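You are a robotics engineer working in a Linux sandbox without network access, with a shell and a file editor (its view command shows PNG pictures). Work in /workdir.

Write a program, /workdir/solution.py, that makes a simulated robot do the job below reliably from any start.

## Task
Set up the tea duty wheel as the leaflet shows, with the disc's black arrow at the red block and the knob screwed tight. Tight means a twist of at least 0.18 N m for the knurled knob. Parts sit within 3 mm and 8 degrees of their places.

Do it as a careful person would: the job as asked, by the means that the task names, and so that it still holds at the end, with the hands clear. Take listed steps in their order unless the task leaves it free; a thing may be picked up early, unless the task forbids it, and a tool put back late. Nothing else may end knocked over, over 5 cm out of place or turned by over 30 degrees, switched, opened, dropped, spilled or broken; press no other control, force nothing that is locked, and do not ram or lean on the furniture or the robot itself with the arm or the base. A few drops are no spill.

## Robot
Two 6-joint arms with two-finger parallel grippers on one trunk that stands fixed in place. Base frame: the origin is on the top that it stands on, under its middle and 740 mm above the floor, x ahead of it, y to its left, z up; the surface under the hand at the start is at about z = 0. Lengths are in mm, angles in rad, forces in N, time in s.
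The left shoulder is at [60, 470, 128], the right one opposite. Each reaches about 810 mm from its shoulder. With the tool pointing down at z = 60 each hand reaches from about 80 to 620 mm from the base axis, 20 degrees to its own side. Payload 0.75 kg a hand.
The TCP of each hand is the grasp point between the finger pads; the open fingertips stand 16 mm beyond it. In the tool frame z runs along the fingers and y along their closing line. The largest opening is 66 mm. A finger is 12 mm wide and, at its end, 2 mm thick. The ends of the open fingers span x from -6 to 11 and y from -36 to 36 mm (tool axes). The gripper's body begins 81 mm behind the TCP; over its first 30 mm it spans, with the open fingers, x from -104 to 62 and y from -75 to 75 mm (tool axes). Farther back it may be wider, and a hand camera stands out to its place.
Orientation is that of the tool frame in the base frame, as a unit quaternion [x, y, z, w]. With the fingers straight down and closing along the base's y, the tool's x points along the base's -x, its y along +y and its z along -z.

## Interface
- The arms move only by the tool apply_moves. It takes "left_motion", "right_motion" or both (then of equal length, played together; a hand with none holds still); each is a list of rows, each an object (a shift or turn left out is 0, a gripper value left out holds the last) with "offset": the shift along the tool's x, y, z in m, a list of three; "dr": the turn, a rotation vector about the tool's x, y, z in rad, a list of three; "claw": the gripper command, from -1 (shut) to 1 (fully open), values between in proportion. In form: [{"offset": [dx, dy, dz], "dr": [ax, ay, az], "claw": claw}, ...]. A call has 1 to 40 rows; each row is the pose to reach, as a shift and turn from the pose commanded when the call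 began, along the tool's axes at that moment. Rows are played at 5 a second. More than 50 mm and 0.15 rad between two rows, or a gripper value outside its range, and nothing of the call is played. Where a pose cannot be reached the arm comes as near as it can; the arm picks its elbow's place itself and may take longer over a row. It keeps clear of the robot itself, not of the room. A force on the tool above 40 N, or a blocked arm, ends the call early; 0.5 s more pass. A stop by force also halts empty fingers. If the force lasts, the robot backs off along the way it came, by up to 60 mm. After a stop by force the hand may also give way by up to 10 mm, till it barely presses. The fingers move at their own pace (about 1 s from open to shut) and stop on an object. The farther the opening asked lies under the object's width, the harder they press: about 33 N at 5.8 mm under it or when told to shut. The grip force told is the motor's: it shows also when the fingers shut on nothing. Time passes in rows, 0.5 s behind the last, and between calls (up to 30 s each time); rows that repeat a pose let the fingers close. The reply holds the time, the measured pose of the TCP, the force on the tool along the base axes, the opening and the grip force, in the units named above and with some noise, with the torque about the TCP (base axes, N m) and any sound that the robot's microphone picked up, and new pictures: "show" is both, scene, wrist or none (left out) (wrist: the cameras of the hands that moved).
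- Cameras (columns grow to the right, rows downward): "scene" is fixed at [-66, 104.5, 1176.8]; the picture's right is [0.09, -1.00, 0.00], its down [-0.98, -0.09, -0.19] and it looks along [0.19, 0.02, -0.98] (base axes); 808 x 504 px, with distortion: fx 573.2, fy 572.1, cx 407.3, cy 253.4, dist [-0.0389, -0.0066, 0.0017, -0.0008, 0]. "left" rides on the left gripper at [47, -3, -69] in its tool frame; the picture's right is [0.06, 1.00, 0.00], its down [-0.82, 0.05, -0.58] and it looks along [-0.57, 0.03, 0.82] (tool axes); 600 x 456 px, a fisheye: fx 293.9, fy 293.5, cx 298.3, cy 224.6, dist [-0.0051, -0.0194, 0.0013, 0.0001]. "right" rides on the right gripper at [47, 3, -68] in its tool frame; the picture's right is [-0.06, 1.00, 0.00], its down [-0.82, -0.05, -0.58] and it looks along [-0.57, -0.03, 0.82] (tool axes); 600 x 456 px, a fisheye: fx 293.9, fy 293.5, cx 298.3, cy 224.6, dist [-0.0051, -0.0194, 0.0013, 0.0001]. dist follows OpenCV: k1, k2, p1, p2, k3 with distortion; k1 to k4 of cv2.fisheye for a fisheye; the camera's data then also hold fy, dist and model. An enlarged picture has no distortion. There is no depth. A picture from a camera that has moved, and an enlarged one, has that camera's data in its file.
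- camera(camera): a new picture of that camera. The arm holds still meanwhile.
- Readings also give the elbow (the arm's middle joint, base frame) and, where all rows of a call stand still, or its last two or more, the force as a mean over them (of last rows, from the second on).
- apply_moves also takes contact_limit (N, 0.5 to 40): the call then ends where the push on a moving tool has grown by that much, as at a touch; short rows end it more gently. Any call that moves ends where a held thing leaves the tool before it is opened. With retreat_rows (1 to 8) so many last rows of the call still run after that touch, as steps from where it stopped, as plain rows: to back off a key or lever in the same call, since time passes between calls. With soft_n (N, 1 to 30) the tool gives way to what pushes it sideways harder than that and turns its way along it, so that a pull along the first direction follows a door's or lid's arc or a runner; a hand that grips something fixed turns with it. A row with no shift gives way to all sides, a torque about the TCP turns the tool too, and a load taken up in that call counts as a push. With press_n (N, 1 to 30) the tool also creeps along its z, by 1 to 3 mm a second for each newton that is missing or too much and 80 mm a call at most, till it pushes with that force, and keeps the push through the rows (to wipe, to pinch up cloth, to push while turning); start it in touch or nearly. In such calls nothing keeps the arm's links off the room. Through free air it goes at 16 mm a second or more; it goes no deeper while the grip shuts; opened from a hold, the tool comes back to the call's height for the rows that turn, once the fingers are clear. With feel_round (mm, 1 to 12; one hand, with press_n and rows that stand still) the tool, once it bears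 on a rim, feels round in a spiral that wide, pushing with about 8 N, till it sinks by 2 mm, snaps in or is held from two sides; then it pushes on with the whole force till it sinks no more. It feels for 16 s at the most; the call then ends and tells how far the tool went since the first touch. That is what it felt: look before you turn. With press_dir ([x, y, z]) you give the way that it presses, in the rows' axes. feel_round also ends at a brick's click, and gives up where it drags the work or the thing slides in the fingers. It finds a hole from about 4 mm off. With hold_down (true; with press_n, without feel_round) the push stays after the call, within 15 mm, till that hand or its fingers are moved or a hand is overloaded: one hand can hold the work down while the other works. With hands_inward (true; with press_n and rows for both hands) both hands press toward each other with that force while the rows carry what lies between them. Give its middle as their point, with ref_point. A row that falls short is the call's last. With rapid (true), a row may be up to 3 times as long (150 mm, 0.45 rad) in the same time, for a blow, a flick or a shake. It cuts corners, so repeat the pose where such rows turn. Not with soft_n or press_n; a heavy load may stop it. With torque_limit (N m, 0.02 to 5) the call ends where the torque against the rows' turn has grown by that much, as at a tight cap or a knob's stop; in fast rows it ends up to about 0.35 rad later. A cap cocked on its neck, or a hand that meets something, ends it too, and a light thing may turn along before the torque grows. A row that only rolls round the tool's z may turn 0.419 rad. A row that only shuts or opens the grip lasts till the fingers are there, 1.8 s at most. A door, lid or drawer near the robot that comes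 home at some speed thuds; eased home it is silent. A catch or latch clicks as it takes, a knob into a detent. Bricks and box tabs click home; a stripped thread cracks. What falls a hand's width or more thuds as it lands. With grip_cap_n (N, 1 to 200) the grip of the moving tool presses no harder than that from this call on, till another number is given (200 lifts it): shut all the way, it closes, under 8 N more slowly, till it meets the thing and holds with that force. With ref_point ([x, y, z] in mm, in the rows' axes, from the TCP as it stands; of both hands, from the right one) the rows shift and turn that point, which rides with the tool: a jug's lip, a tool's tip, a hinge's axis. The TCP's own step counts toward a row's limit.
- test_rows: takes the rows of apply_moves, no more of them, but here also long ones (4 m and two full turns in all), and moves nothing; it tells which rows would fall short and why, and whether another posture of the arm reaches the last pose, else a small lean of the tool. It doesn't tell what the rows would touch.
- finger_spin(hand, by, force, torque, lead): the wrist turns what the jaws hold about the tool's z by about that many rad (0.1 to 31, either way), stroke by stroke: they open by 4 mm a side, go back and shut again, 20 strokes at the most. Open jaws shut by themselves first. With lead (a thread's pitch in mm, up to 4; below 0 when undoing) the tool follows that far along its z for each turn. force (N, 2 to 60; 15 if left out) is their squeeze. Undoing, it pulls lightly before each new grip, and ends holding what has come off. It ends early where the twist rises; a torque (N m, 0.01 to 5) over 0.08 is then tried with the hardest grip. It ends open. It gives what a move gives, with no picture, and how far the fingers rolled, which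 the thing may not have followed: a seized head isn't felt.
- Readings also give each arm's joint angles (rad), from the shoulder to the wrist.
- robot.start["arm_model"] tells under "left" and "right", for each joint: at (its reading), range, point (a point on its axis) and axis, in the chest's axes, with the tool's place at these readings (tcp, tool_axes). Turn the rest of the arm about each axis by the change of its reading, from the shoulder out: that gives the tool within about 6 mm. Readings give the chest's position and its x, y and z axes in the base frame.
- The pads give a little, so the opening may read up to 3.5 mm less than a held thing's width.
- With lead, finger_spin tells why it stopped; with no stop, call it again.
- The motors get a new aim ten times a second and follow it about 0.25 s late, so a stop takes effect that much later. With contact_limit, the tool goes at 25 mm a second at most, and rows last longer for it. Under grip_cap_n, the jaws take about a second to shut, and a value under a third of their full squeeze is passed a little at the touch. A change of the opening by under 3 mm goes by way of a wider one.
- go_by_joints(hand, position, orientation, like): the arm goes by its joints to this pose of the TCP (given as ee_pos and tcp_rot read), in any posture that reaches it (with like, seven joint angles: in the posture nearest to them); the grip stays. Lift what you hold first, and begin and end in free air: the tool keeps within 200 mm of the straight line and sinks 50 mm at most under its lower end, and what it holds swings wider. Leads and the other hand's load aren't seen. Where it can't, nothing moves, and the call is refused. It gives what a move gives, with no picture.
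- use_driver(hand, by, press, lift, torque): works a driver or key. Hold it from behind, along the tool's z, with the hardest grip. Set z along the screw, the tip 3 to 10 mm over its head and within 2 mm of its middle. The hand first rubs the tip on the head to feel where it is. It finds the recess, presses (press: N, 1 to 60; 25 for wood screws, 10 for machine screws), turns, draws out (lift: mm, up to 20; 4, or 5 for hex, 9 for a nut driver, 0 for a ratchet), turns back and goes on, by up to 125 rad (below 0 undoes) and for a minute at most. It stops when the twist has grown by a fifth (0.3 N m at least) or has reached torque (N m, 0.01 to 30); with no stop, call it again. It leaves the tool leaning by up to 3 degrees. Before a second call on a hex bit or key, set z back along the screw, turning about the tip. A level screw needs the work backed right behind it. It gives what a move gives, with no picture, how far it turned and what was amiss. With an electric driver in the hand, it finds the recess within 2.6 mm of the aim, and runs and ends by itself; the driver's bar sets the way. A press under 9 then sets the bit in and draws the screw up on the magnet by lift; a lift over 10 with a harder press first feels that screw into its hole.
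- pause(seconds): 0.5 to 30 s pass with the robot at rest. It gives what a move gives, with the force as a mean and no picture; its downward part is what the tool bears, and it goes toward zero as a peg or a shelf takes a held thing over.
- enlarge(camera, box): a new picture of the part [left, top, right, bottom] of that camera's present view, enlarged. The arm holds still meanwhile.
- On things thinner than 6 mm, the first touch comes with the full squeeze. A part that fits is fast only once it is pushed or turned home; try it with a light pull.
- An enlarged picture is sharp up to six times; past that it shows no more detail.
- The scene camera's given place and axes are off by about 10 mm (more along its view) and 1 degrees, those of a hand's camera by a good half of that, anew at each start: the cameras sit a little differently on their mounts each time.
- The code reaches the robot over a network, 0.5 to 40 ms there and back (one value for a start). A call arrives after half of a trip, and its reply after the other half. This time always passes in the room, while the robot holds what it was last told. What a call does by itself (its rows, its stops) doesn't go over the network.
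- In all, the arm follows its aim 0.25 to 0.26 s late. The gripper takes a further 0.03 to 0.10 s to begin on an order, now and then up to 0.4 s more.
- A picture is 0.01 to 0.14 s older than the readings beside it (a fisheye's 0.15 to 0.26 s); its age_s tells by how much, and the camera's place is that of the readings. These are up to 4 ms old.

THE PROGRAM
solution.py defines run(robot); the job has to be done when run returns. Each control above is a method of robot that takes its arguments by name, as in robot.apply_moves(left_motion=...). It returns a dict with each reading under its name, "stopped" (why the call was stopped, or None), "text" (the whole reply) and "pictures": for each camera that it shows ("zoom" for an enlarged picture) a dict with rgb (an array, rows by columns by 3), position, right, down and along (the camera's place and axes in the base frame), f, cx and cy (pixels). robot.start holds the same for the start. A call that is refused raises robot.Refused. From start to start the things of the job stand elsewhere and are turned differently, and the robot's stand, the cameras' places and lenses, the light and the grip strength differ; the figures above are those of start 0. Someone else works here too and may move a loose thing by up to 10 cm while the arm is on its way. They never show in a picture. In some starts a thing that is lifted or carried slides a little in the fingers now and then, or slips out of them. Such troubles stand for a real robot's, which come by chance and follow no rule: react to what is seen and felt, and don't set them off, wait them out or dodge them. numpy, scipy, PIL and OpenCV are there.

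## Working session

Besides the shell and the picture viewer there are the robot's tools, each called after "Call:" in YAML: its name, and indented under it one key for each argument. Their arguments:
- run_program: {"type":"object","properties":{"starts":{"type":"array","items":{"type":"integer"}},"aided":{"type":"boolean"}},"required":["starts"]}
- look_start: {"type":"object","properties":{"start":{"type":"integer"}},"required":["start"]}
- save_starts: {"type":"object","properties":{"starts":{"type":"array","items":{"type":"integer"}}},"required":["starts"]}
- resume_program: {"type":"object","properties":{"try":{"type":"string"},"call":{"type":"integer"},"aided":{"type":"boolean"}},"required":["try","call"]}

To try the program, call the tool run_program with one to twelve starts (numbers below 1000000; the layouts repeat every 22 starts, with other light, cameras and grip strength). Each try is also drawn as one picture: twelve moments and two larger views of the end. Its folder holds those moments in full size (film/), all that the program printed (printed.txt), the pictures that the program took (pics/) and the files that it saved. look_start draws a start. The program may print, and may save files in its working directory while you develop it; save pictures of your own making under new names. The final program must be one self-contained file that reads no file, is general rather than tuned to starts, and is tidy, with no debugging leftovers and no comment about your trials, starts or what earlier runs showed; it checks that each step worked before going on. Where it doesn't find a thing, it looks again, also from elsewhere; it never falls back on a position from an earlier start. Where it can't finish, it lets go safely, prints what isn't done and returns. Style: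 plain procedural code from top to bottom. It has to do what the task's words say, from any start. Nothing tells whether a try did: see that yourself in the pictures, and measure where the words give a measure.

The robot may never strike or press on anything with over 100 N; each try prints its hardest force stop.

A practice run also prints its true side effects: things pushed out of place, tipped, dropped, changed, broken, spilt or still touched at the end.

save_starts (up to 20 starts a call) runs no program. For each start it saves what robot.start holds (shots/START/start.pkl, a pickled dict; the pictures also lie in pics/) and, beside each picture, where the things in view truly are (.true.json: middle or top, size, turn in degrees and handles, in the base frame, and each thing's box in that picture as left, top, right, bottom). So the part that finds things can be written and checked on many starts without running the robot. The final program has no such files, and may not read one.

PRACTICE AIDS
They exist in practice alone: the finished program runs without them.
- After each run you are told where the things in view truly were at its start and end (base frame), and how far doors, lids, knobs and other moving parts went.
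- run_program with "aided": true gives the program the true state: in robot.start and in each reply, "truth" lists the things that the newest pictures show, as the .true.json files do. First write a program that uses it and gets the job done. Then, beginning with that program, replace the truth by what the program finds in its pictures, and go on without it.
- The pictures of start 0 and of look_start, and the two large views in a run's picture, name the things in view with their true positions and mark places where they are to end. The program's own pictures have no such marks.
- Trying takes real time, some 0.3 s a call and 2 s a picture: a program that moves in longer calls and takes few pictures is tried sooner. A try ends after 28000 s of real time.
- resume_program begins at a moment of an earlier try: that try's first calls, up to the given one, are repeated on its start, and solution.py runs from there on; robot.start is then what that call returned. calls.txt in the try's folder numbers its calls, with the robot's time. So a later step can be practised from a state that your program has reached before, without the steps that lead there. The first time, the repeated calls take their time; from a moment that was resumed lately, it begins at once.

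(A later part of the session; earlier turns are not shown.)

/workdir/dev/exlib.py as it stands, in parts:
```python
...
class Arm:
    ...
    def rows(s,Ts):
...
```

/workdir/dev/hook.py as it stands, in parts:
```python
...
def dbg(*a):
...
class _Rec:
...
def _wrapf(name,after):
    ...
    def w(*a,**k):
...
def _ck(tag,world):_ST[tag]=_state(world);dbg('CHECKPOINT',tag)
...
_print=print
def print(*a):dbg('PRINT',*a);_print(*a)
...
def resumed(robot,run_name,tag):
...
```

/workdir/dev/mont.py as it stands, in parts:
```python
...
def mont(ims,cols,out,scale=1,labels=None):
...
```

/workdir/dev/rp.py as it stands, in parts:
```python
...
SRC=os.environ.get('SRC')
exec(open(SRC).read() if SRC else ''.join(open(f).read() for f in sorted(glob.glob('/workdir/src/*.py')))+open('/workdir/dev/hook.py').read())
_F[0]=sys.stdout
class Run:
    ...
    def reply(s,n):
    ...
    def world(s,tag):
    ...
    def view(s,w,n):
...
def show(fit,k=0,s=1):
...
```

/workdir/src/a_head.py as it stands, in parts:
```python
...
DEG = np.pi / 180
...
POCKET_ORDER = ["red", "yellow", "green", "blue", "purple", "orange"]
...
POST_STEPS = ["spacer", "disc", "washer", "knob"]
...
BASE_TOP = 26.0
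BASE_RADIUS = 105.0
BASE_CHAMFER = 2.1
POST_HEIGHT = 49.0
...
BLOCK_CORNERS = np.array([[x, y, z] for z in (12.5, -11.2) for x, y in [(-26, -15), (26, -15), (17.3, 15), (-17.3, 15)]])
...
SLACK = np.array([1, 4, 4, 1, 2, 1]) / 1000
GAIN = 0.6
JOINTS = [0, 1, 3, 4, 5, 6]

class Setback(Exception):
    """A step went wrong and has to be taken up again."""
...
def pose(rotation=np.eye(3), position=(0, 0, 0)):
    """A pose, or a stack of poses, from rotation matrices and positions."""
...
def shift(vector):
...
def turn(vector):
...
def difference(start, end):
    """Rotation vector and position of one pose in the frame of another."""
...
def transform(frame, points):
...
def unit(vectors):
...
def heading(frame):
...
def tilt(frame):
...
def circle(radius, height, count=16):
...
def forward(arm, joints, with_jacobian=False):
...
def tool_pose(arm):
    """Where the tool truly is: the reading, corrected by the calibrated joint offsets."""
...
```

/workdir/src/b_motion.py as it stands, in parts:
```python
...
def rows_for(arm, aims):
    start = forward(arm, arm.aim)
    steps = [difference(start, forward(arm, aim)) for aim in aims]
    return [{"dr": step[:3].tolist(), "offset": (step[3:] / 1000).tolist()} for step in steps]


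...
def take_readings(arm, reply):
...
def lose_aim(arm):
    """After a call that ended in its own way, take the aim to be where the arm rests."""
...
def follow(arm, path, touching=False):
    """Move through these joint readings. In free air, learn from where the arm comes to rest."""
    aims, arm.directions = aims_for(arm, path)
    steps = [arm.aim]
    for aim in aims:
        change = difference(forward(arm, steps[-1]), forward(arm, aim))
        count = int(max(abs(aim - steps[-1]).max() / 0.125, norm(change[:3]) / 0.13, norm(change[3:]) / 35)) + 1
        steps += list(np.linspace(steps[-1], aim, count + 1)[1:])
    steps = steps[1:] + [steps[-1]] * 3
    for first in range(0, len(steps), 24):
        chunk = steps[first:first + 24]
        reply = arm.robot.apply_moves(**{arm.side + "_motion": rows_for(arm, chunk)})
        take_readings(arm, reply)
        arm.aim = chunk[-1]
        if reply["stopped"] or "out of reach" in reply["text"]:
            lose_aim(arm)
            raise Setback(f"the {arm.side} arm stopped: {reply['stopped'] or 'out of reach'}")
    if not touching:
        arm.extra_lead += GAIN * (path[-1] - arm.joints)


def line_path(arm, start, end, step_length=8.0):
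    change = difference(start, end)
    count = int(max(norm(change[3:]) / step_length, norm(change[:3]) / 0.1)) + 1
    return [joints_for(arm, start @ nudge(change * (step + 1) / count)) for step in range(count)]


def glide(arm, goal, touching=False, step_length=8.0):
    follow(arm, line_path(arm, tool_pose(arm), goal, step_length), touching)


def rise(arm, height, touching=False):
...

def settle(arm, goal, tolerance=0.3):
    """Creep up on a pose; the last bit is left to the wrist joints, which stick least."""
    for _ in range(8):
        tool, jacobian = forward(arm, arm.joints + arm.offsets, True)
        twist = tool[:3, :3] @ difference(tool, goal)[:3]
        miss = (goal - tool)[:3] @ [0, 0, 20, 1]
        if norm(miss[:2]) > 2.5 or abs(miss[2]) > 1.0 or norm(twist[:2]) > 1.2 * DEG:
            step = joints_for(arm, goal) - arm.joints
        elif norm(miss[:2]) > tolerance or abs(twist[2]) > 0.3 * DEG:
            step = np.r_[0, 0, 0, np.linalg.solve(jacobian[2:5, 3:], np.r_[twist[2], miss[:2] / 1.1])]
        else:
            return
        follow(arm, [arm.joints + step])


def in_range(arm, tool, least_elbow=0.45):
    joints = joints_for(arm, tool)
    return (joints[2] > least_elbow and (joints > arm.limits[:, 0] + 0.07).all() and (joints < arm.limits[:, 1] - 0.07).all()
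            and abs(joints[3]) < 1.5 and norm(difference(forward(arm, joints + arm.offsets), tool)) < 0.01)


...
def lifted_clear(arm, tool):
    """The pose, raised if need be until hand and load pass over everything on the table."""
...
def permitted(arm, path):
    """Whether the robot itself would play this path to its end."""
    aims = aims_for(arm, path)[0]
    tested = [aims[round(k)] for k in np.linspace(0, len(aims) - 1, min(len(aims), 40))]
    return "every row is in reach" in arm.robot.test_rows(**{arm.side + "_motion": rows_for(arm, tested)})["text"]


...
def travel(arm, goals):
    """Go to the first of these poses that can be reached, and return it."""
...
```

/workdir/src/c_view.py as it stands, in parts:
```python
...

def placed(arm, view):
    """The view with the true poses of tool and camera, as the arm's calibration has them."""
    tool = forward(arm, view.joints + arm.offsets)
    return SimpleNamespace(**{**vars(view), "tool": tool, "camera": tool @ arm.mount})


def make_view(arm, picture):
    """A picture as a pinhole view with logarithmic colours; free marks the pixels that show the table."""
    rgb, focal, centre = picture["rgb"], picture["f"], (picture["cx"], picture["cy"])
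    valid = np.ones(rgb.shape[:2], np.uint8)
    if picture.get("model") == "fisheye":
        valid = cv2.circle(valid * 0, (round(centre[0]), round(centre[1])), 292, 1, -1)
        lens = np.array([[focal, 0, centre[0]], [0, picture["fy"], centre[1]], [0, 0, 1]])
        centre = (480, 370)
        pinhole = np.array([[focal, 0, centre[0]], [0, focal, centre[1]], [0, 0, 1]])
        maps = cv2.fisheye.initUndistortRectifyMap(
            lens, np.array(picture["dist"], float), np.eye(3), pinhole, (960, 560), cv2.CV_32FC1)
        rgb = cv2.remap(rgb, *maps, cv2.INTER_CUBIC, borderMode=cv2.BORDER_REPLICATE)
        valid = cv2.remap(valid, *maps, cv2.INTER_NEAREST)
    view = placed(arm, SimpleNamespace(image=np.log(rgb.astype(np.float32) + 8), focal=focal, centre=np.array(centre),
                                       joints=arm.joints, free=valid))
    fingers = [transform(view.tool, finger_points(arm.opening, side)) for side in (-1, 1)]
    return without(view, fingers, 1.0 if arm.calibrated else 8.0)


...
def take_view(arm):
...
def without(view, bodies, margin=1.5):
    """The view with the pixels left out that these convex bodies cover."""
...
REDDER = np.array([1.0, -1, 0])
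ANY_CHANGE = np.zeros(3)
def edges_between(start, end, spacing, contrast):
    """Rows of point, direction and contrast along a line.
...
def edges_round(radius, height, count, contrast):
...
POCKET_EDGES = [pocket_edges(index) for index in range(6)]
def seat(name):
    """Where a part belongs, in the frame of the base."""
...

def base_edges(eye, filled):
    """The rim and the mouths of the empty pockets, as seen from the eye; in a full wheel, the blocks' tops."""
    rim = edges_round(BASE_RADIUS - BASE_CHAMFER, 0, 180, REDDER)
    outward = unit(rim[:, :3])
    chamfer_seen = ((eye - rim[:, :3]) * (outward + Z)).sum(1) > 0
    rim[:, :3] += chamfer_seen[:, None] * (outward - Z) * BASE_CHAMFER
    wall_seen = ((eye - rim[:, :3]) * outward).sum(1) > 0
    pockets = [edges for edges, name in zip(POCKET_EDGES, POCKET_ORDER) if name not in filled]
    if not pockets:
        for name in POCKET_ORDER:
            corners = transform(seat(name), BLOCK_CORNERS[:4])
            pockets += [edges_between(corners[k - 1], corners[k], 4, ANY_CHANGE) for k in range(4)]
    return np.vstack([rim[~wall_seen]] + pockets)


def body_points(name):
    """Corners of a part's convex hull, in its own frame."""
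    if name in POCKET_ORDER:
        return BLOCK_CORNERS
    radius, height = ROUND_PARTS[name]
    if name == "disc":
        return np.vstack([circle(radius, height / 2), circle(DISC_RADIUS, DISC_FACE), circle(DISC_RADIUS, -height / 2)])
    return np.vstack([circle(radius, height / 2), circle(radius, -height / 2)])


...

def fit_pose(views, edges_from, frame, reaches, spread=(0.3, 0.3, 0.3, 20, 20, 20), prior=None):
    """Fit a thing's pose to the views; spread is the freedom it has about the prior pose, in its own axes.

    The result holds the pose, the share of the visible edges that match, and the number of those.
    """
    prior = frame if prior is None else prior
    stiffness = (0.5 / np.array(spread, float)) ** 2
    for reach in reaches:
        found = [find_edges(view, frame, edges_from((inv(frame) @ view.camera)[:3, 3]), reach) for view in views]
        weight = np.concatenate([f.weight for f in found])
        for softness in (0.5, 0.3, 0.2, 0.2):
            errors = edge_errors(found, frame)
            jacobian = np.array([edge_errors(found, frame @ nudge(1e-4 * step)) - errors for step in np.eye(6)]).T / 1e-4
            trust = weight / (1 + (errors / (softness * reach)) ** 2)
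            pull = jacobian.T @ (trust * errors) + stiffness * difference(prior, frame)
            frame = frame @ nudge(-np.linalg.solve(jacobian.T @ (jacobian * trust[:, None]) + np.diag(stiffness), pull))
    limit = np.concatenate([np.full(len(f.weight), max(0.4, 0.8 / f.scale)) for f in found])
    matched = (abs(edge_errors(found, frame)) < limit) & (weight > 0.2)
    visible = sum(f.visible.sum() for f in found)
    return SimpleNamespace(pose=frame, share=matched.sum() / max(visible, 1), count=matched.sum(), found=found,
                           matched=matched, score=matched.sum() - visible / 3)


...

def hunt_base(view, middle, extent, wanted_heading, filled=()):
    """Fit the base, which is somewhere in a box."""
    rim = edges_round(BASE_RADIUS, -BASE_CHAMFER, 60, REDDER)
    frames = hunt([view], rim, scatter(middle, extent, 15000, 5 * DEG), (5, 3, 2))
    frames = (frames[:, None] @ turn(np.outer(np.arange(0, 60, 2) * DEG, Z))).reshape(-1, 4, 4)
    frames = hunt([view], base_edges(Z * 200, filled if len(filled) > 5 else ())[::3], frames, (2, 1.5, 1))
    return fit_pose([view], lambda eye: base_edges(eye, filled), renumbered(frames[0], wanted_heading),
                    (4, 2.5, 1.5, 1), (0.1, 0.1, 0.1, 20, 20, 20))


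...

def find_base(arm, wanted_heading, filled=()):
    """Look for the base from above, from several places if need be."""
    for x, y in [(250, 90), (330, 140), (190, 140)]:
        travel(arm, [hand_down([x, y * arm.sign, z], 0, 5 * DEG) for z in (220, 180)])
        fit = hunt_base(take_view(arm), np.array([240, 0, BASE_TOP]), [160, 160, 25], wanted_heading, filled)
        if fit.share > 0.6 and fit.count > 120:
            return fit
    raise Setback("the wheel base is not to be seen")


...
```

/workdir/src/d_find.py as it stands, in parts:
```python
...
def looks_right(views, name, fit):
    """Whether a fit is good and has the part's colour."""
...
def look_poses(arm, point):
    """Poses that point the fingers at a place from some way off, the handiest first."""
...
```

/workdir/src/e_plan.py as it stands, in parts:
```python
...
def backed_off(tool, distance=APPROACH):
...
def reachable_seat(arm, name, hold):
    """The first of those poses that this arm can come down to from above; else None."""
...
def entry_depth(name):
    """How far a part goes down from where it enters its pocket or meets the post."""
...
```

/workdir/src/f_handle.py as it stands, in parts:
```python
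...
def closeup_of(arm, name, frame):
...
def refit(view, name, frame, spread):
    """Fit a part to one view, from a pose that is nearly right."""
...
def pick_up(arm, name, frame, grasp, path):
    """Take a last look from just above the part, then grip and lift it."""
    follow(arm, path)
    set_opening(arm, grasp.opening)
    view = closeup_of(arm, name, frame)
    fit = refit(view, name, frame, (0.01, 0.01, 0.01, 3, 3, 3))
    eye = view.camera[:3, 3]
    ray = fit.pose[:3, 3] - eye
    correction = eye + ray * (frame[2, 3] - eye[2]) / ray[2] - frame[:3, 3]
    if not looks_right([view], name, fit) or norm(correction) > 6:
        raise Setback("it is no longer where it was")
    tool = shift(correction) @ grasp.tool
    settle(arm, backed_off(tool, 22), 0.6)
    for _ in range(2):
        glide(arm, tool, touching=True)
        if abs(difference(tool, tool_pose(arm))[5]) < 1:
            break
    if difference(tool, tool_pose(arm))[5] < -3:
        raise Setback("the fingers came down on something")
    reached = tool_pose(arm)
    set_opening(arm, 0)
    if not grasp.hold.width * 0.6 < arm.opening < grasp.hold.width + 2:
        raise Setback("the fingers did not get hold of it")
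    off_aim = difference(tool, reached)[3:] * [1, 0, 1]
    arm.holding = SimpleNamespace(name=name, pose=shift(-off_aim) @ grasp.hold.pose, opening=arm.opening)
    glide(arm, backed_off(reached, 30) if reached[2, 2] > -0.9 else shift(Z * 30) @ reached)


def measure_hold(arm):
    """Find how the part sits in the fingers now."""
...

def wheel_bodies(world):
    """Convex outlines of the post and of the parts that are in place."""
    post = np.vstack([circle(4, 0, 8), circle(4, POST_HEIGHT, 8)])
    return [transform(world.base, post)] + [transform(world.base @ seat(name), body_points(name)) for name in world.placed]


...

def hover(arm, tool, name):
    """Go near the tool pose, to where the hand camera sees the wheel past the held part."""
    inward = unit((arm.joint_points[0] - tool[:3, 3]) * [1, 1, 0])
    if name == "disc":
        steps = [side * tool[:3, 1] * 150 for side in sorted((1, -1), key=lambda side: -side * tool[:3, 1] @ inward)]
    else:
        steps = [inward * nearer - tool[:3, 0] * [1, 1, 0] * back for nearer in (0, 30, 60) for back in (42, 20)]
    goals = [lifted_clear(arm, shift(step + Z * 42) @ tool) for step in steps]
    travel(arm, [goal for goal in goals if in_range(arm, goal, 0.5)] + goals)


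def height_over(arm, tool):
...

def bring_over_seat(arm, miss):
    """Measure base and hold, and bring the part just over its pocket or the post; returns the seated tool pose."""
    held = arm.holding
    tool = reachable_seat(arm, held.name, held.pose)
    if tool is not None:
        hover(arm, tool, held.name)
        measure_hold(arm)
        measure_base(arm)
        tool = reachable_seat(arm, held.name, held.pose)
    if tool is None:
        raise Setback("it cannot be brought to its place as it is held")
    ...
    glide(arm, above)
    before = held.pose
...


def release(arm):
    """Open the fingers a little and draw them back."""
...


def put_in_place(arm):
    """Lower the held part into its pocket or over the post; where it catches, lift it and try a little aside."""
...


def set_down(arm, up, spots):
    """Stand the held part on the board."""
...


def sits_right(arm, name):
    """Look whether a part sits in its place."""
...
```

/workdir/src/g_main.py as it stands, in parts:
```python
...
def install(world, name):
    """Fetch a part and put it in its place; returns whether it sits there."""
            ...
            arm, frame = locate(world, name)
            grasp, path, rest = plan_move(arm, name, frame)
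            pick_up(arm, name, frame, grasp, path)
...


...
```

```bash
cd /workdir; cat > /tmp/a.py <<'E'
import glob,numpy as np
np.set_printoptions(precision=2,suppress=True,linewidth=200)
for d in sorted(glob.glob('/workdir/runs/012*')):
    A=np.array([[float(x) for x in l.split()[2:]] for l in open(d+'/dbg.txt') if ' R ' in l])
    for g,p in [(1,8),(.6,8),(.6,1.2),(.3,1.2)]:
        B=A[(A[:,0]==g)&(A[:,1]==p)][:,3:].reshape(-1,4,3);r=np.linalg.norm(B[...,:2],axis=2)
        print(g,p,len(B),'xy rms',np.sqrt((r**2).mean(0)),'max',r.max(0),'z mean',B[...,2].mean(0),'sd',B[...,2].std(0))
E
./py /tmp/a.py
```

```text
1 8 12 xy rms [0.84 1.32 1.09 1.08] max [1.32 2.6  2.   2.3 ] z mean [ 0.55  0.02 -1.02 -0.16] sd [1.02 1.62 0.93 1.36]
0.6 8 12 xy rms [0.83 0.84 1.04 0.81] max [1.44 1.52 1.73 1.33] z mean [ 1.21  0.24 -0.78 -0.32] sd [1.37 0.87 1.37 0.68]
0.6 1.2 12 xy rms [0.88 1.04 1.07 0.84] max [1.59 1.85 1.99 1.31] z mean [ 0.41  0.33 -0.87 -0.38] sd [1.16 1.38 1.74 1.04]
0.3 1.2 12 xy rms [0.71 1.05 0.85 0.68] max [1.03 1.44 1.59 1.1 ] z mean [ 0.78  0.78  0.34 -0.61] sd [1.08 1.24 0.97 1.19]
1 8 12 xy rms [1.28 1.06 0.99 1.09] max [2.71 2.09 2.44 2.44] z mean [ 0.47  0.43 -0.35 -0.44] sd [1.71 1.74 0.78 1.36]
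0.6 8 12 xy rms [0.96 0.85 0.83 0.82] max [1.61 1.23 1.54 1.47] z mean [ 0.96 -0.17 -0.31 -0.54] sd [0.62 1.5  0.92 0.67]
0.6 1.2 12 xy rms [0.82 0.78 0.77 1.02] max [1.53 1.44 1.33 2.05] z mean [ 0.45 -0.26  0.33 -0.25] sd [0.65 2.03 1.3  2.36]
0.3 1.2 12 xy rms [0.92 0.94 0.86 0.96] max [1.71 1.7  1.77 1.53] z mean [ 0.92  0.4  -0.25 -0.37] sd [1.84 1.57 1.33 1.12]
```

```bash
cd /workdir; awk -F'[][]' '$2>=528 && $2<=610 || $2>=864 && $2<=1120' runs/009_start2/dbg.txt | grep -v -e touch -e settle | cut -c1-220
```

```text
[528]   refit red 0.84 123 [-1.05 -1.32  0.07  0.03 -0.41 -0.24]
[528] INSTALLED red True 5.56
[528] CHECKPOINT red
[537] fit_part orange 0.30 118 [148.25 303.15   0.86] near [158. 316.  20.] tilt 58.57 5.71
[591] survey 9.01 {'red': [(120, 8), (122, 38)], 'yellow': [(168, -26), (198, -30), (144, -44)], 'green': [(282, -32), (252, -26)], 'blue': [(142, 178), (138, 148), (114, 166)], 'purple': [(328, 380), (356, 392), (332, 4
[602] fit_part orange 0.84 258 [144.64 280.21  24.51] near [138. 292.  20.] tilt 0.97 1.04
[604] plan left orange cost 0.05 w 30 holdtilt 0.00 tooltilt 0.97 rest None 0.72
[608]   refit orange 1.00 147 [ 0.13  0.11 -0.4   0.72  0.3  -1.07]
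[864]   refit blue 0.84 124 [-0.19 -1.14 -0.24  0.89 -0.14 -0.09]
[864] INSTALLED blue True 7.65
[864] CHECKPOINT blue
[876] fit_part spacer 0.88 183 [  13.21 -168.91    4.62] near [  12. -170.   20.] tilt 2.62 1.01
[878] plan right spacer cost 0.10 w 32.00 holdtilt 0.00 tooltilt 2.62 rest None 1.36
[883]   refit spacer 0.98 104 [-0.11 -0.15  0.    0.16 -0.47 -1.08]
[893] picked 31.00
[900]   refit spacer 0.85 77 [ 2.2  -1.22  0.   -0.17 -0.91 -0.93]
[902]   base [219.69  17.38  26.37] 179.42 0.43
[907]   refit spacer 0.88 78 [-4.19 -1.84  0.   -0.18 -0.07 -0.59]
[922] released
[926] hunt_base 0.47 103 [219.85  18.12  26.  ] 179.23 0.72
[926] PRINT spacer: the wheel base cannot be made out
[939] fit_part spacer 0.92 197 [220.53  16.86  31.49] near [220.41  18.82  29.48] tilt 2.06 1.19
[941] plan left spacer cost 0.07 w 32.00 holdtilt 0.00 tooltilt 2.06 rest None 2.40
[946]   refit spacer 0.94 100 [-0.11  0.1   0.    0.08 -0.03 -0.98]
[950] picked 31.00
[955]   refit spacer 0.87 72 [-9.59  0.01 -0.    0.87 -0.44  0.17]
[957] hunt_base 0.64 116 [220.35  18.18  25.82] 179.35 1.09
[957]   base [220.35  18.18  25.82] 179.35 0.60
[962]   refit spacer 0.87 71 [ 0.45  0.01  0.   -0.02  0.16  0.47]
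[973] released
[977]   base [219.95  17.79  25.76] 179.33 0.23
[979]   refit spacer 1.00 69 [ 0.38  0.33 -1.27 -0.46  0.4  -0.06]
[979] INSTALLED spacer True 12.95
[979] CHECKPOINT spacer
[990] fit_part disc 0.80 333 [ 252.9  -211.76   19.02] near [ 252.91 -211.75   18.98] tilt 0.37 2.37
[992] plan right disc cost 0.02 w 36.00 holdtilt 0.00 tooltilt 0.37 rest None 1.03
[996]   refit disc 0.85 164 [ 0.37 -0.07 -0.    0.04  0.28 -0.89]
[1003] picked 35.30
[1009]   refit disc 0.85 135 [ 0.33  0.   -0.    0.76  0.12 -0.57]
[1011] PRINT disc: the wheel base cannot be made out
[1020] released
[1031] fit_part disc 0.86 363 [ 339.71 -109.58   19.21] near [ 339.27 -108.88   18.77] tilt 0.30 2.53
[1047] plan right disc cost 0.14 w 36.00 holdtilt 0.00 tooltilt 0.30 rest None 4.63
[1052]   refit disc 0.84 160 [-0.13 -0.15  0.   -0.38  0.05 -1.06]
[1059] picked 35.30
[1061] PRINT disc: it cannot be brought to its place as it is held
[1069] released
[1080] fit_part disc 0.87 361 [ 340.33 -110.01   18.52] near [ 339.24 -109.74   18.7 ] tilt 0.23 1.34
[1082] plan right disc cost 0.02 w 36.00 holdtilt 0.00 tooltilt 0.23 rest None 0.71
[1086]   refit disc 0.87 168 [-0.11 -0.1   0.   -0.26  0.23 -0.04]
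[1098] picked 35.30
[1104]   refit disc 0.87 135 [ 0.08  0.35 -0.   -0.01  0.69  0.37]
[1106] hunt_base 0.24 20 [238.1   13.32  23.28] 166.88 1.27
[1106] PRINT disc: the wheel base cannot be made out
[1115] released
```

```bash
cd /workdir; cat > /tmp/a.py <<'E'
exec(open('/workdir/dev/rp.py').read())
R=Run('009');w=R.world('blue');_F[0]=None
ims=[]
for n in(902,926,1011,1106):
    v=R.view(w,n)
    f=fit_pose([v],lambda e:base_edges(e,POCKET_ORDER),w.base,(2.5,1.5,1),(.003,.003,.1,20,20,1));ims.append(show(f)[40:,60:900]);_print(f.share,f.count)
mont(ims,2,'/tmp/o.png',.85)
E
./py /tmp/a.py
```

```text
0.542713567839196 108
0.48868778280542985 108
0.4050632911392405 32
0.30337078651685395 27
```

View /tmp/o.png

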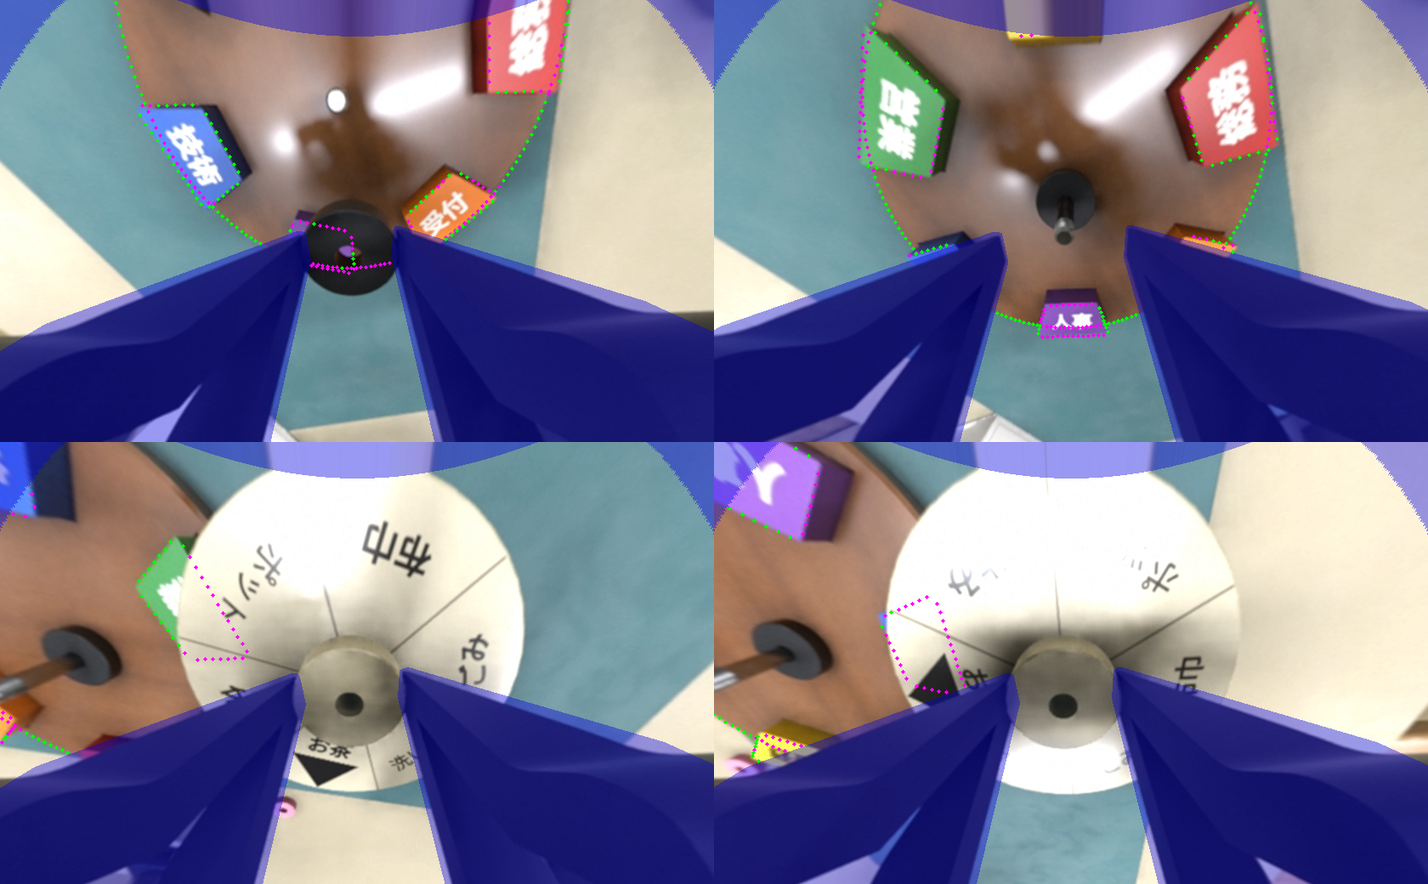

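```bash
cd /workdir; cat > /tmp/a.py <<'E'
exec(open('/workdir/dev/rp.py').read())
R=Run('009');import collections,re
C=collections.defaultdict(list)
for n in range(1,len(R.log)):
    nm,k,r=R.log[n]
    if nm=='test_rows' and 'every row is in reach' not in r['text']:C[re.sub(r'[-\d.]+','#',r['text'])[:330]].append(n)
for k,v in C.items():_print(len(v),v[:12],k)
for n in (1032,1033,1060,1061):_print(n,R.log[n][2]['text'][:500])
E
./py /tmp/a.py
```

```text
6 [87, 89, 1033, 1038, 1215, 1291] right hand would fall short: row #, #, #, #, #, #, #, #, #, #, #, #, #, #, #, # (row #: joint # at its end (# is at the shoulder); short by # mm and # rad; another posture of the arm reaches the last pose)
9 [88, 90, 92, 94, 96, 1043, 1233, 1298, 1299] right hand would fall short: row #, #, #, #, #, #, #, #, #, #, #, #, # (row #: joint # at its end (# is at the shoulder); short by # mm and # rad; another posture of the arm reaches the last pose)
8 [91, 93, 95, 1035, 1039, 1290, 1295, 1319] right hand would fall short: row #, #, #, #, #, #, #, #, #, #, #, #, #, #, # (row #: joint # at its end (# is at the shoulder); short by # mm and # rad; another posture of the arm reaches the last pose)
3 [186, 188, 190] left hand would fall short: row #, #, #, #, #, #, #, #, #, #, #, #, #, #, # (row #: joint # at its end (# is at the shoulder); short by # mm and # rad; another posture of the arm reaches the last pose)
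2 [187, 189] left hand would fall short: row #, #, #, #, #, #, #, #, #, #, #, #, # (row #: joint # at its end (# is at the shoulder); short by # mm and # rad; another posture of the arm reaches the last pose)
3 [191, 193, 195] left hand would fall short: row #, #, #, #, #, #, #, #, #, #, #, #, #, # (row #: joint # at its end (# is at the shoulder); short by # mm and # rad; another posture of the arm reaches the last pose)
2 [192, 194] left hand would fall short: row #, #, #, #, #, #, #, #, #, #, #, #, #, #, #, # (row #: joint # at its end (# is at the shoulder); short by # mm and # rad; another posture of the arm reaches the last pose)
2 [722, 723] left hand would fall short: row #, #, #, #, #, # (row #: joint # at its end (# is at the shoulder); short by # mm and # rad; another posture of the arm reaches the last pose)
1 [895] right hand would fall short: row #, #, # (row #: the arm would meet the robot's body; short by # mm and # rad; another posture of the arm reaches the last pose)
5 [1032, 1041, 1213, 1214, 1296] right hand would fall short: row #, #, #, #, #, #, #, #, #, #, #, #, #, #, #, #, #, # (row #: joint # at its end (# is at the shoulder); short by # mm and # rad; another posture of the arm reaches the last pose)
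5 [1034, 1037, 1216, 1292, 1293] right hand would fall short: row #, #, #, #, #, #, #, #, #, #, #, #, #, #, #, #, # (row #: joint # at its end (# is at the shoulder); short by # mm and # rad; another posture of the arm reaches the last pose)
2 [1036, 1297] right hand would fall short: row #, #, #, #, #, #, #, #, #, #, #, #, #, #, #, #, #, #, # (row #: joint # at its end (# is at the shoulder); short by # mm and # rad; another posture of the arm reaches the last pose)
1 [1040] right hand would fall short: row #, #, #, #, #, #, #, #, #, #, #, #, #, #, #, #, #, #, #, # (row #: joint # at its end (# is at the shoulder); short by # mm and # rad; another posture of the arm reaches the last pose)
3 [1042, 1294, 1320] right hand would fall short: row #, #, #, #, #, #, #, #, #, #, #, #, #, # (row #: joint # at its end (# is at the shoulder); short by # mm and # rad; another posture of the arm reaches the last pose)
3 [1044, 1045, 1060] right hand would fall short: row #, #, #, #, #, #, #, #, #, #, #, # (row #: joint # at its end (# is at the shoulder); short by # mm and # rad; another posture of the arm reaches the last pose)
4 [1061, 1234, 1300, 1301] right hand would fall short: row #, #, #, #, #, #, #, #, #, #, # (row #: joint # at its end (# is at the shoulder); short by # mm and # rad; another posture of the arm reaches the last pose)
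1 [1269] right hand would fall short: row #, #, #, #, #, #, #, #, #, # (row #: joint # at its end (# is at the shoulder); short by # mm and # rad; another posture of the arm reaches the last pose)
1 [1270] right hand would fall short: row #, #, #, #, #, #, #, # (row #: joint # at its end (# is at the shoulder); short by # mm and # rad; another posture of the arm reaches the last pose)
1032 right hand would fall short: row 23, 24, 25, 26, 27, 28, 29, 30, 31, 32, 33, 34, 35, 36, 37, 38, 39, 40 (row 23: joint 6 at its end (1 is at the shoulder); short by 4.0 mm and 2.251 rad; another posture of the arm reaches the last pose)
1033 right hand would fall short: row 25, 26, 27, 28, 29, 30, 31, 32, 33, 34, 35, 36, 37, 38, 39, 40 (row 25: joint 6 at its end (1 is at the shoulder); short by 6.0 mm and 2.059 rad; another posture of the arm reaches the last pose)
1060 right hand would fall short: row 29, 30, 31, 32, 33, 34, 35, 36, 37, 38, 39, 40 (row 29: joint 6 at its end (1 is at the shoulder); short by 1.0 mm and 0.838 rad; another posture of the arm reaches the last pose)
1061 right hand would fall short: row 30, 31, 32, 33, 34, 35, 36, 37, 38, 39, 40 (row 30: joint 6 at its end (1 is at the shoulder); short by 2.0 mm and 0.716 rad; another posture of the arm reaches the last pose)
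```

```bash
cd /workdir; python3 - <<'E'
p='/workdir/src/b_motion.py';s=open(p).read()
s=s.replace('''    start = forward(arm, arm.aim)
    steps = [difference(start, forward(arm, aim)) for aim in aims]
    return [{"dr": step[:3].tolist(), "offset": (step[3:] / 1000).tolist()} for step in steps]
''','''    start, spin, rows = forward(arm, arm.aim), np.zeros(3), []
    for aim in aims:
        step = difference(start, forward(arm, aim))
        spin = min(step[:3], step[:3] - 2 * np.pi * unit(step[:3]), key=lambda option: norm(option - spin))
        rows.append({"dr": spin.tolist(), "offset": (step[3:] / 1000).tolist()})
    return rows
''')
s=s[:s.index("def settle(")]+s[s.index("def in_range("):]
s=s.replace("def line_path(arm, start, end, step_length=8.0):","def line_path(arm, start, end):").replace("/ step_length,","/ 8,")
s=s.replace("def glide(arm, goal, touching=False, step_length=8.0):","def glide(arm, goal, touching=False):").replace("goal, step_length), touching)","goal), touching)")
s=s.replace("arm.extra_lead += GAIN * (path[-1] - arm.joints)","arm.extra_lead = arm.extra_lead + (path[-1] - arm.joints) / 2")
open(p,'w').write(s)
p='/workdir/src/a_head.py';s=open(p).read()
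s=s.replace("GAIN = 0.6\n","")
open(p,'w').write(s)

p='/workdir/src/c_view.py';s=open(p).read()
old=s[s.index("def base_edges("):s.index("def body_points(")]
new='''def behind_parts(points, eye, placed):
    """Which points of the base the placed parts hide from the eye."""
    hidden = np.zeros(len(points), bool)
    for name in placed:
        body = transform(seat(name), body_points(name))
        heights = np.linspace(max(body[:, 2].min(), 0), body[:, 2].max(), 5)
        shares = (heights - points[:, 2:]) / (eye[2] - points[:, 2:])
        x, y, _ = transform(inv(seat(name)), points[:, None] + shares[..., None] * (eye - points)[:, None]).T
        if name in POCKET_ORDER:
            inside = (abs(y) < 16.5) & (abs(x) < 23.2 - 0.29 * y)
        else:
            inside = np.hypot(x, y) < norm(body[:, :2], axis=1).max() + 1.5
        hidden |= (inside.T & (shares > 0)).any(1)
    return hidden


def base_edges(eye, placed):
    """The rim and the mouths of the empty pockets, as seen from the eye; in a full wheel, the blocks' tops."""
    rim = edges_round(BASE_RADIUS - BASE_CHAMFER, 0, 180, REDDER)
    outward = unit(rim[:, :3])
    chamfer_seen = ((eye - rim[:, :3]) * (outward + Z)).sum(1) > 0
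    rim[:, :3] += chamfer_seen[:, None] * (outward - Z) * BASE_CHAMFER
    wall_seen = ((eye - rim[:, :3]) * outward).sum(1) > 0
    pockets = [edges for edges, name in zip(POCKET_EDGES, POCKET_ORDER) if name not in placed]
    if not pockets:
        for name in POCKET_ORDER:
            corners = transform(seat(name), BLOCK_CORNERS[:4])
            pockets += [edges_between(corners[k - 1], corners[k], 5, ANY_CHANGE) for k in range(4)]
    edges = np.vstack([rim[~wall_seen]] + pockets)
    return edges[~behind_parts(edges[:, :3], eye, placed)]


'''
s=s.replace(old,new)
s=s.replace("def fit_pose(views, edges_from, frame, reaches, spread=(0.3, 0.3, 0.3, 20, 20, 20), prior=None):","def fit_pose(views, edges_from, frame, reaches, spread=(0.3, 0.3, 0.3, 20, 20, 20)):")
s=s.replace("spread is the freedom it has about the prior pose, in its own axes.","spread is the freedom it has about the given pose, in its own axes.")
s=s.replace('''    prior = frame if prior is None else prior
    stiffness = (0.5''','''    prior, stiffness = frame, (0.5''')
s=s.replace("max(0.4, 0.8 / f.scale)","max(0.6 * reaches[-1], 0.8 / f.scale)")
s=s.replace("def hunt_base(view, middle, extent, wanted_heading, filled=()):","def hunt_base(view, middle, extent, wanted_heading, placed=()):")
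s=s.replace("base_edges(Z * 200, filled if len(filled) > 5 else ())[::3]","base_edges(Z * 200, placed if len(placed) > 5 else ())[::3]").replace("lambda eye: base_edges(eye, filled), renumbered","lambda eye: base_edges(eye, placed), renumbered")
s=s.replace("def find_base(arm, wanted_heading, filled=()):","def find_base(arm, wanted_heading, placed=()):").replace("[160, 160, 25], wanted_heading, filled)","[160, 160, 25], wanted_heading, placed)")
s=s.replace("def placed(arm, view):","def posed(arm, view):").replace("view = placed(arm,","view = posed(arm,")
open(p,'w').write(s)

p='/workdir/src/f_handle.py';s=open(p).read()
old=s[s.index("def wheel_bodies("):s.index("def hover(")]
new='''def without_post(view, world):
    return without(view, [transform(world.base, np.vstack([circle(4, 0, 8), circle(4, POST_HEIGHT, 8)]))])


def fit_base(arm, placed):
    """The base's pose as seen from where the hand is, with these parts on it."""
    world = arm.world
    view = take_view(arm)
    if arm.holding:
        view = without(view, [transform(view.tool @ arm.holding.pose, body_points(arm.holding.name))])
    level = shift([*world.base[:2, 3], BASE_TOP]) @ turn(Z * heading(world.base))
    fit = fit_pose([without_post(view, world)], lambda eye: base_edges(eye, placed), level, (4, 2.5, 1.5, 1.2),
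                   (0.002, 0.002, 0.1, 20, 20, 0.5))
    if fit.share < 0.55:
        fit = hunt_base(view, level[:3, 3], [110, 110, 5], heading(level), placed)
    if fit.share < 0.55 or fit.count < 25:
        raise Setback("the wheel base cannot be made out")
    return fit.pose


'''
s=s.replace(old,new)
s=s.replace('''        steps = [side * tool[:3, 1] * 150 for side in''','''        steps = [side * tool[:3, 1] * 185 + Z * 70 for side in''')
s=s.replace('''    settle(arm, backed_off(tool, 22), 0.6)
''','''    glide(arm, backed_off(tool, 22))
''')
old=s[s.index("def bring_over_seat("):s.index("def release(")]
new='''def seated_pose(arm):
    tool = reachable_seat(arm, arm.holding.name, arm.holding.pose)
    if tool is None:
        raise Setback("it cannot be brought to its place as it is held")
    return tool


def bring_over_seat(arm):
    """Find the base and bring the held part over its pocket or the post; returns the pose it is to have."""
    world, name = arm.world, arm.holding.name
    hover(arm, seated_pose(arm), name)
    measure_hold(arm)
    base = fit_base(arm, world.placed)
    moved = norm((base - world.base)[:2, 3]) > 5
    if name != "disc" or moved:
        world.base = base
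    tool = seated_pose(arm)
    above = shift(Z * (entry_depth(name) + 14)) @ tool
    if norm((above - tool_pose(arm))[:2, 3]) > 90:
        travel(arm, [lifted_clear(arm, above)])
    else:
        glide(arm, shift(Z * max(0, height_over(arm, above))) @ above)
    glide(arm, above)
    return tool @ arm.holding.pose


'''
s=s.replace(old,new)
old=s[s.index("def put_in_place("):s.index("def set_down(")]
new='''def enter(arm, place, depth):
    """Lower the held part until it has entered; where it catches, lift it and try again, then a little aside."""
    for miss in [np.zeros(3)] * 2 + list(circle(1.5, 0, 5)) + list(circle(3, 0, 8)):
        measure_hold(arm)
        tool = shift(miss) @ place @ inv(arm.holding.pose)
        for height in (8, 3):
            glide(arm, shift(Z * (depth + height)) @ tool)
        for push in (6, 9):
            glide(arm, shift(Z * (depth - push)) @ tool, touching=True)
            if height_over(arm, tool) < depth - 3.5:
                return tool
        glide(arm, shift(Z * (depth + 14)) @ tool)
    raise Setback("it does not go in")


def put_in_place(arm):
    """Lower the held part into its pocket or over the post, and let go of it there."""
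    name = arm.holding.name
    tool = enter(arm, bring_over_seat(arm), entry_depth(name))
    if name == "knob":
        return screw_down(arm)
    for push in (0.5, 3, 6):
        if height_over(arm, tool) > 1:
            glide(arm, shift(-Z * push) @ tool, touching=True)
    if height_over(arm, tool) > 3:
        raise Setback("it sticks on the way down")
    release(arm)


'''
s=s.replace(old,new)
old=s[s.index("def sits_right("):]
new='''def look_at_wheel(arm, point, placed):
    """Go over a point of the wheel and find the base anew."""
    travel(arm, look_poses(arm, point))
    arm.world.base = fit_base(arm, placed)


def sits_right(arm, name):
    """Look whether a part sits in its place."""
    world = arm.world
    look_at_wheel(arm, (world.base @ seat(name))[:3, 3], world.placed + [name])
    place = world.base @ seat(name)
    view = closeup_of(arm, name, place)
    view = without_post(view, world) if name in POST_STEPS[:3] else view
    fit = refit(view, name, place, (0.02, 0.02, 0.1, 3, 3, 0.5))
    error = difference(place, fit.pose)
    return looks_right([view], name, fit) and norm(error[3:]) < 2.5 and norm(error[:3]) < 5 * DEG


'''
s=s.replace(old,new)
open(p,'w').write(s)
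p='/workdir/src/g_main.py';s=open(p).read()
s=s.replace('''            grasp, path, rest = plan_move''','''            if name == "disc":
                look_at_wheel(arm, world.base[:3, 3] + Z * 20, world.placed)
            grasp, path, rest = plan_move''')
open(p,'w').write(s)
p='/workdir/dev/hook.py';s=open(p).read()
import re
s=re.sub(r"_wrapf\('settle'.*\n","",s)
s=re.sub(r"_wrapf\('measure_base'.*\n","_wrapf('fit_base',lambda r,t,arm,*a:dbg('  base',r[:3,3],heading(r)/DEG,tilt(r)/DEG,_FP[0]))\n_FP=[0]\n_wrapf('fit_pose',lambda r,t,*a:_FP.__setitem__(0,f'share {r.share:.2f} {r.count}'))\n",s)
open(p,'w').write(s)
E
cat > /tmp/a.py <<'E'
exec(open('/workdir/dev/rp.py').read())
R=Run('009');w=R.world('blue');_F[0]=None
for n in(902,926,1011,1106):
    v=R.view(w,n);pl=POCKET_ORDER+['spacer']*(n>910)
    f=fit_pose([v],lambda e:base_edges(e,pl),w.base,(4,2.5,1.5,1.2),(.003,.003,.1,20,20,1));_print(f.share,f.count,f.pose[:3,3])
E
./py /tmp/a.py; cat > /tmp/body.py <<'E'
def screw_down(arm):
    _ck('knob_on',arm.world);raise ValueError('stop here')
def BODY(robot):
    world=resumed(robot,'009','spacer')
    for name in POST_STEPS[1:]:
        if not install(world,name):break
E
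./mk /tmp/body.py
```

```text
0.7578125 97 [219.35  18.08  26.31]
0.8 112 [219.24  18.45  26.29]
0.5892857142857143 33 [219.97  17.41  26.01]
0.5 32 [220.92  17.28  26.68]
```

Call:
resume_program:
  try: "009_start2"
  call: 979

```text
start 2: the program ran to its end; ended at 1373 s after 131 calls; force stops 0; side effects: duty nut is still touched; picture: runs/013_start2/film.png
truly, at the start (base frame, mm): wheel base middle [215.0, 20.0, 43.0], turned -90.0 degrees; red name block middle [230.0, 185.0, 23.0], turned -82.0 degrees; yellow name block middle [180.0, 255.0, 23.0], turned 89.0 degrees; green name block middle [303.0, 209.0, 23.0], turned 38.0 degrees; blue name block middle [132.0, 170.0, 23.0], turned 75.0 degrees; purple name block middle [320.0, 386.0, 23.0], turned 29.0 degrees; orange name block middle [156.0, 335.0, 23.0], turned -80.0 degrees; black spacer middle [10.0, -169.0, 5.0], turned -142.0 degrees; duty disc middle [250.0, -210.0, 19.0], turned 131.0 degrees; pink washer middle [64.0, -89.0, 5.0], turned 170.0 degrees; knurled knob middle [142.0, -323.0, 19.0], turned 93.0 degrees; teal work board middle [270.0, 20.0, 5.0], turned -90.0 degrees; tea duty wheel leaflet middle [543.0, 420.0, 133.0], turned -90.0 degrees
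truly, at the end (base frame, mm): wheel base middle [216.0, 19.0, 43.0], turned -90.0 degrees; red name block middle [136.0, 20.0, 30.0], turned -90.0 degrees; yellow name block middle [176.0, -49.0, 30.0], turned -30.0 degrees; green name block middle [254.0, -50.0, 30.0], turned 30.0 degrees; blue name block middle [295.0, 20.0, 33.0], turned 90.0 degrees; purple name block middle [255.0, 87.0, 30.0], turned 150.0 degrees; orange name block middle [177.0, 89.0, 30.0], turned -150.0 degrees; duty disc middle [216.0, 20.0, 45.0], turned -95.0 degrees; pink washer middle [215.0, 19.0, 59.0], turned 147.0 degrees; knurled knob middle [216.0, 19.0, 79.0], turned 107.0 degrees; teal work board middle [270.0, 20.0, 5.0], turned -90.0 degrees; tea duty wheel leaflet middle [543.0, 420.0, 133.0], turned -90.0 degrees
Traceback (most recent call last):
  File "solution.py", line 1432, in run
    try:(body or globals().get('BODY') or _run)(_Rec(robot))
        ~~~~~~~~~~~~~~~~~~~~~~~~~~~~~~~~~~~~~~~^^^^^^^^^^^^^
  File "solution.py", line 1446, in BODY
    if not install(world,name):break
           ~~~~~~~^^^^^^^^^^^^
  File "solution.py", line 1399, in w
    t=_t.process_time();r=f(*a,**k)
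                          ~^^^^^^^^
  File "solution.py", line 1351, in install
    put_in_place(arm)
    ~~~~~~~~~~~~^^^^^
  File "solution.py", line 1275, in put_in_place
    return screw_down(arm)
  File "solution.py", line 1442, in screw_down
    _ck('knob_on',arm.world);raise ValueError('stop here')
                             ^^^^^^^^^^^^^^^^^^^^^^^^^^^^^
ValueError: stop here

calls 131 wall 214 cpu 20
```

```bash
cd /workdir; d=$(ls -d runs/* | tail -1); echo $d; cut -c1-200 $d/dbg.txt | head -120
```

```text
runs/013_start2
[11] fit_part disc 0.78 323 [ 252.25 -211.35   19.31] near [ 252.91 -211.75   18.98] tilt 0.39 2.58
[15]   base [219.83  17.88  25.57] 179.08 0.07 share 0.86 155
[17] plan right disc cost 0.02 w 36.00 holdtilt 0.00 tooltilt 0.39 rest None 1.46
[22]   refit disc 0.87 167 [ 0.41 -0.28 -0.    0.58  0.19 -1.13]
[24]   touch [ 0.11 -0.02 -0.21  0.07 -1.41  0.37]
[26] picked 35.30
[32]   refit disc 0.91 143 [ 0.4  -0.15  0.    0.72  0.13 -0.9 ]
[34]   base [219.49  17.12  26.  ] 179.12 0.06 share 0.58 59
[40]   refit disc 0.89 140 [ 0.17  0.6  -0.    0.19  0.07  0.06]
[43]   touch [-0.03 -0.01  0.18  0.62 -0.25 -1.87]
[44]   touch [-0.15 -0.02  0.15  0.1  -0.62 -2.85]
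[45]   touch [-0.02 -0.11  0.04  0.06 -0.85 -2.96]
[47] released
[51]   base [219.91  18.09  25.85] 179.18 0.08 share 0.78 118
[53]   refit disc 0.84 138 [-0.56 -0.01  4.79  0.38 -0.01 -0.15]
[53] INSTALLED disc True 8.19
[53] CHECKPOINT disc
[62] fit_part washer 0.84 180 [ 67.96 -90.03   5.99] near [ 66. -92.  20.] tilt 1.59 1.36
[64] plan right washer cost 0.07 w 24.00 holdtilt 0.00 tooltilt 1.59 rest None 1.23
[68]   refit washer 0.99 107 [-0.07 -0.05  0.    0.69 -0.59 -1.5 ]
[70]   touch [ 0.26 -0.15  0.   -0.03 -0.85  0.66]
[72] picked 22.00
[77]   refit washer 0.90 77 [ 1.62  1.77  0.    0.67 -0.74 -2.25]
[79]   base [220.19  18.3   26.27] 179.36 0.05 share 0.91 88
[84]   refit washer 0.83 71 [ 0.35 -0.45  0.    0.15 -0.15 -0.5 ]
[87]   touch [ 0.28  0.21 -0.07  0.38 -0.08 -1.13]
[88]   touch [ 0.3   0.38 -0.19 -0.94  0.22 -1.18]
[90] released
[94]   base [219.77  18.38  26.08] 178.89 0.08 share 0.82 127
[96]   refit washer 0.97 68 [-0.45  0.28 -0.84  0.28 -0.42 -0.08]
[96] INSTALLED washer True 5.37
[96] CHECKPOINT washer
[105] fit_part knob 0.83 149 [ 143.18 -323.23   19.91] near [ 142. -326.   20.] tilt 1.61 1.45
[107] plan right knob cost 0.07 w 24.60 holdtilt 0.00 tooltilt 1.61 rest None 1.64
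[111]   refit knob 0.98 88 [ 0.01 -0.02 -0.   -0.19 -0.55  0.5 ]
[113]   touch [-0.18  0.07  0.16 -1.11  0.01 -0.44]
[115] picked 24.20
[121]   refit knob 0.99 69 [ 1.05 -0.46  0.   -0.34  1.48 -0.16]
[123]   base [220.26  18.33  26.06] 179.23 0.07 share 0.89 93
[128]   refit knob 1.00 70 [ 0.21 -0.12  0.    0.02  0.13 -0.17]
[131]   touch [ 0.07  0.1  -0.1  -0.02  0.22 -1.9 ]
[131] CHECKPOINT knob_on
[131] Traceback (most recent call last):
  File "solution.py", line 1432, in run
    try:(body or globals().get('BODY') or _run)(_Rec(robot))
        ~~~~~~~~~~~~~~~~~~~~~~~~~~~~~~~~~~~~~~~^^^^^^^^^^^^^
  File "solution.py", line 1446, in BODY
    if not install(world,name):break
           ~~~~~~~^^^^^^^^^^^^
  File "solution.py", line 1399, in w
    t=_t.process_time();r=f(*a,**k)
                          ~^^^^^^^^
  File "solution.py", line 1351, in install
    put_in_place(arm)
    ~~~~~~~~~~~~^^^^^
  File "solution.py", line 1275, in put_in_place
    return screw_down(arm)
  File "solution.py", line 1442, in screw_down
    _ck('knob_on',arm.world);raise ValueError('stop here')
                             ^^^^^^^^^^^^^^^^^^^^^^^^^^^^^
ValueError: stop here
```

```bash
cd /workdir; cat > /tmp/body.py <<'E'
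def BODY(robot):
    world=resumed(robot,'013','knob_on');arm=world.active
    def rep(r):
        take_readings(arm,r);dbg(tool_pose(arm)[:3,3],arm.joints[5],r['stopped'],r['right_wrist_torque'],r['right_ft_force'],[l for l in r['text'].split('\n') if not l.startswith(('left_','right_','chest','time'))])
    rep(robot.pause(seconds=.5))
    for k in range(4):
        r=robot.finger_spin(hand='right',by=14,force=15,torque=0.25,lead=1.25);rep(r)
        closeup_of(arm,'knob',world.base@seat('knob'))
    dbg(list(r.keys()))
    lose_aim(arm);arm.holding=None;rise(arm,50);take_view(arm)
E
./mk /tmp/body.py; cat > /tmp/a.py <<'E'
exec(open('/workdir/dev/rp.py').read())
R=Run('013');w=R.world('disc');_F[0]=None
mont([R.reply(n)['pictures'].popitem()[1]['rgb'] for n in (15,34,53,128)],2,'/tmp/o.png',1)
E
./py /tmp/a.py
```

```text
(no output)
```

Call:
resume_program:
  try: "013_start2"
  call: 131

```text
start 2: the program ran to its end; ended at 139 s after 16 calls; force stops 0; side effects: none; picture: runs/014_start2/film.png
truly, at the start (base frame, mm): wheel base middle [215.0, 20.0, 43.0], turned -90.0 degrees; red name block middle [230.0, 185.0, 23.0], turned -82.0 degrees; yellow name block middle [180.0, 255.0, 23.0], turned 89.0 degrees; green name block middle [303.0, 209.0, 23.0], turned 38.0 degrees; blue name block middle [132.0, 170.0, 23.0], turned 75.0 degrees; purple name block middle [320.0, 386.0, 23.0], turned 29.0 degrees; orange name block middle [156.0, 335.0, 23.0], turned -80.0 degrees; black spacer middle [10.0, -169.0, 5.0], turned -142.0 degrees; duty disc middle [250.0, -210.0, 19.0], turned 131.0 degrees; pink washer middle [64.0, -89.0, 5.0], turned 170.0 degrees; knurled knob middle [142.0, -323.0, 19.0], turned 93.0 degrees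; teal work board middle [270.0, 20.0, 5.0], turned -90.0 degrees; tea duty wheel leaflet middle [543.0, 420.0, 133.0], turned -90.0 degrees
truly, at the end (base frame, mm): wheel base middle [215.0, 20.0, 43.0], turned -90.0 degrees; red name block middle [230.0, 185.0, 23.0], turned -82.0 degrees; yellow name block middle [180.0, 255.0, 23.0], turned 89.0 degrees; green name block middle [303.0, 209.0, 23.0], turned 38.0 degrees; blue name block middle [132.0, 170.0, 23.0], turned 75.0 degrees; purple name block middle [320.0, 386.0, 23.0], turned 29.0 degrees; orange name block middle [156.0, 335.0, 23.0], turned -80.0 degrees; black spacer middle [10.0, -169.0, 5.0], turned -142.0 degrees; duty disc middle [250.0, -210.0, 19.0], turned 131.0 degrees; pink washer middle [64.0, -89.0, 5.0], turned 170.0 degrees; knurled knob middle [142.0, -323.0, 19.0], turned 93.0 degrees; teal work board middle [270.0, 20.0, 5.0], turned -90.0 degrees
calls 16 wall 21 cpu 1
```

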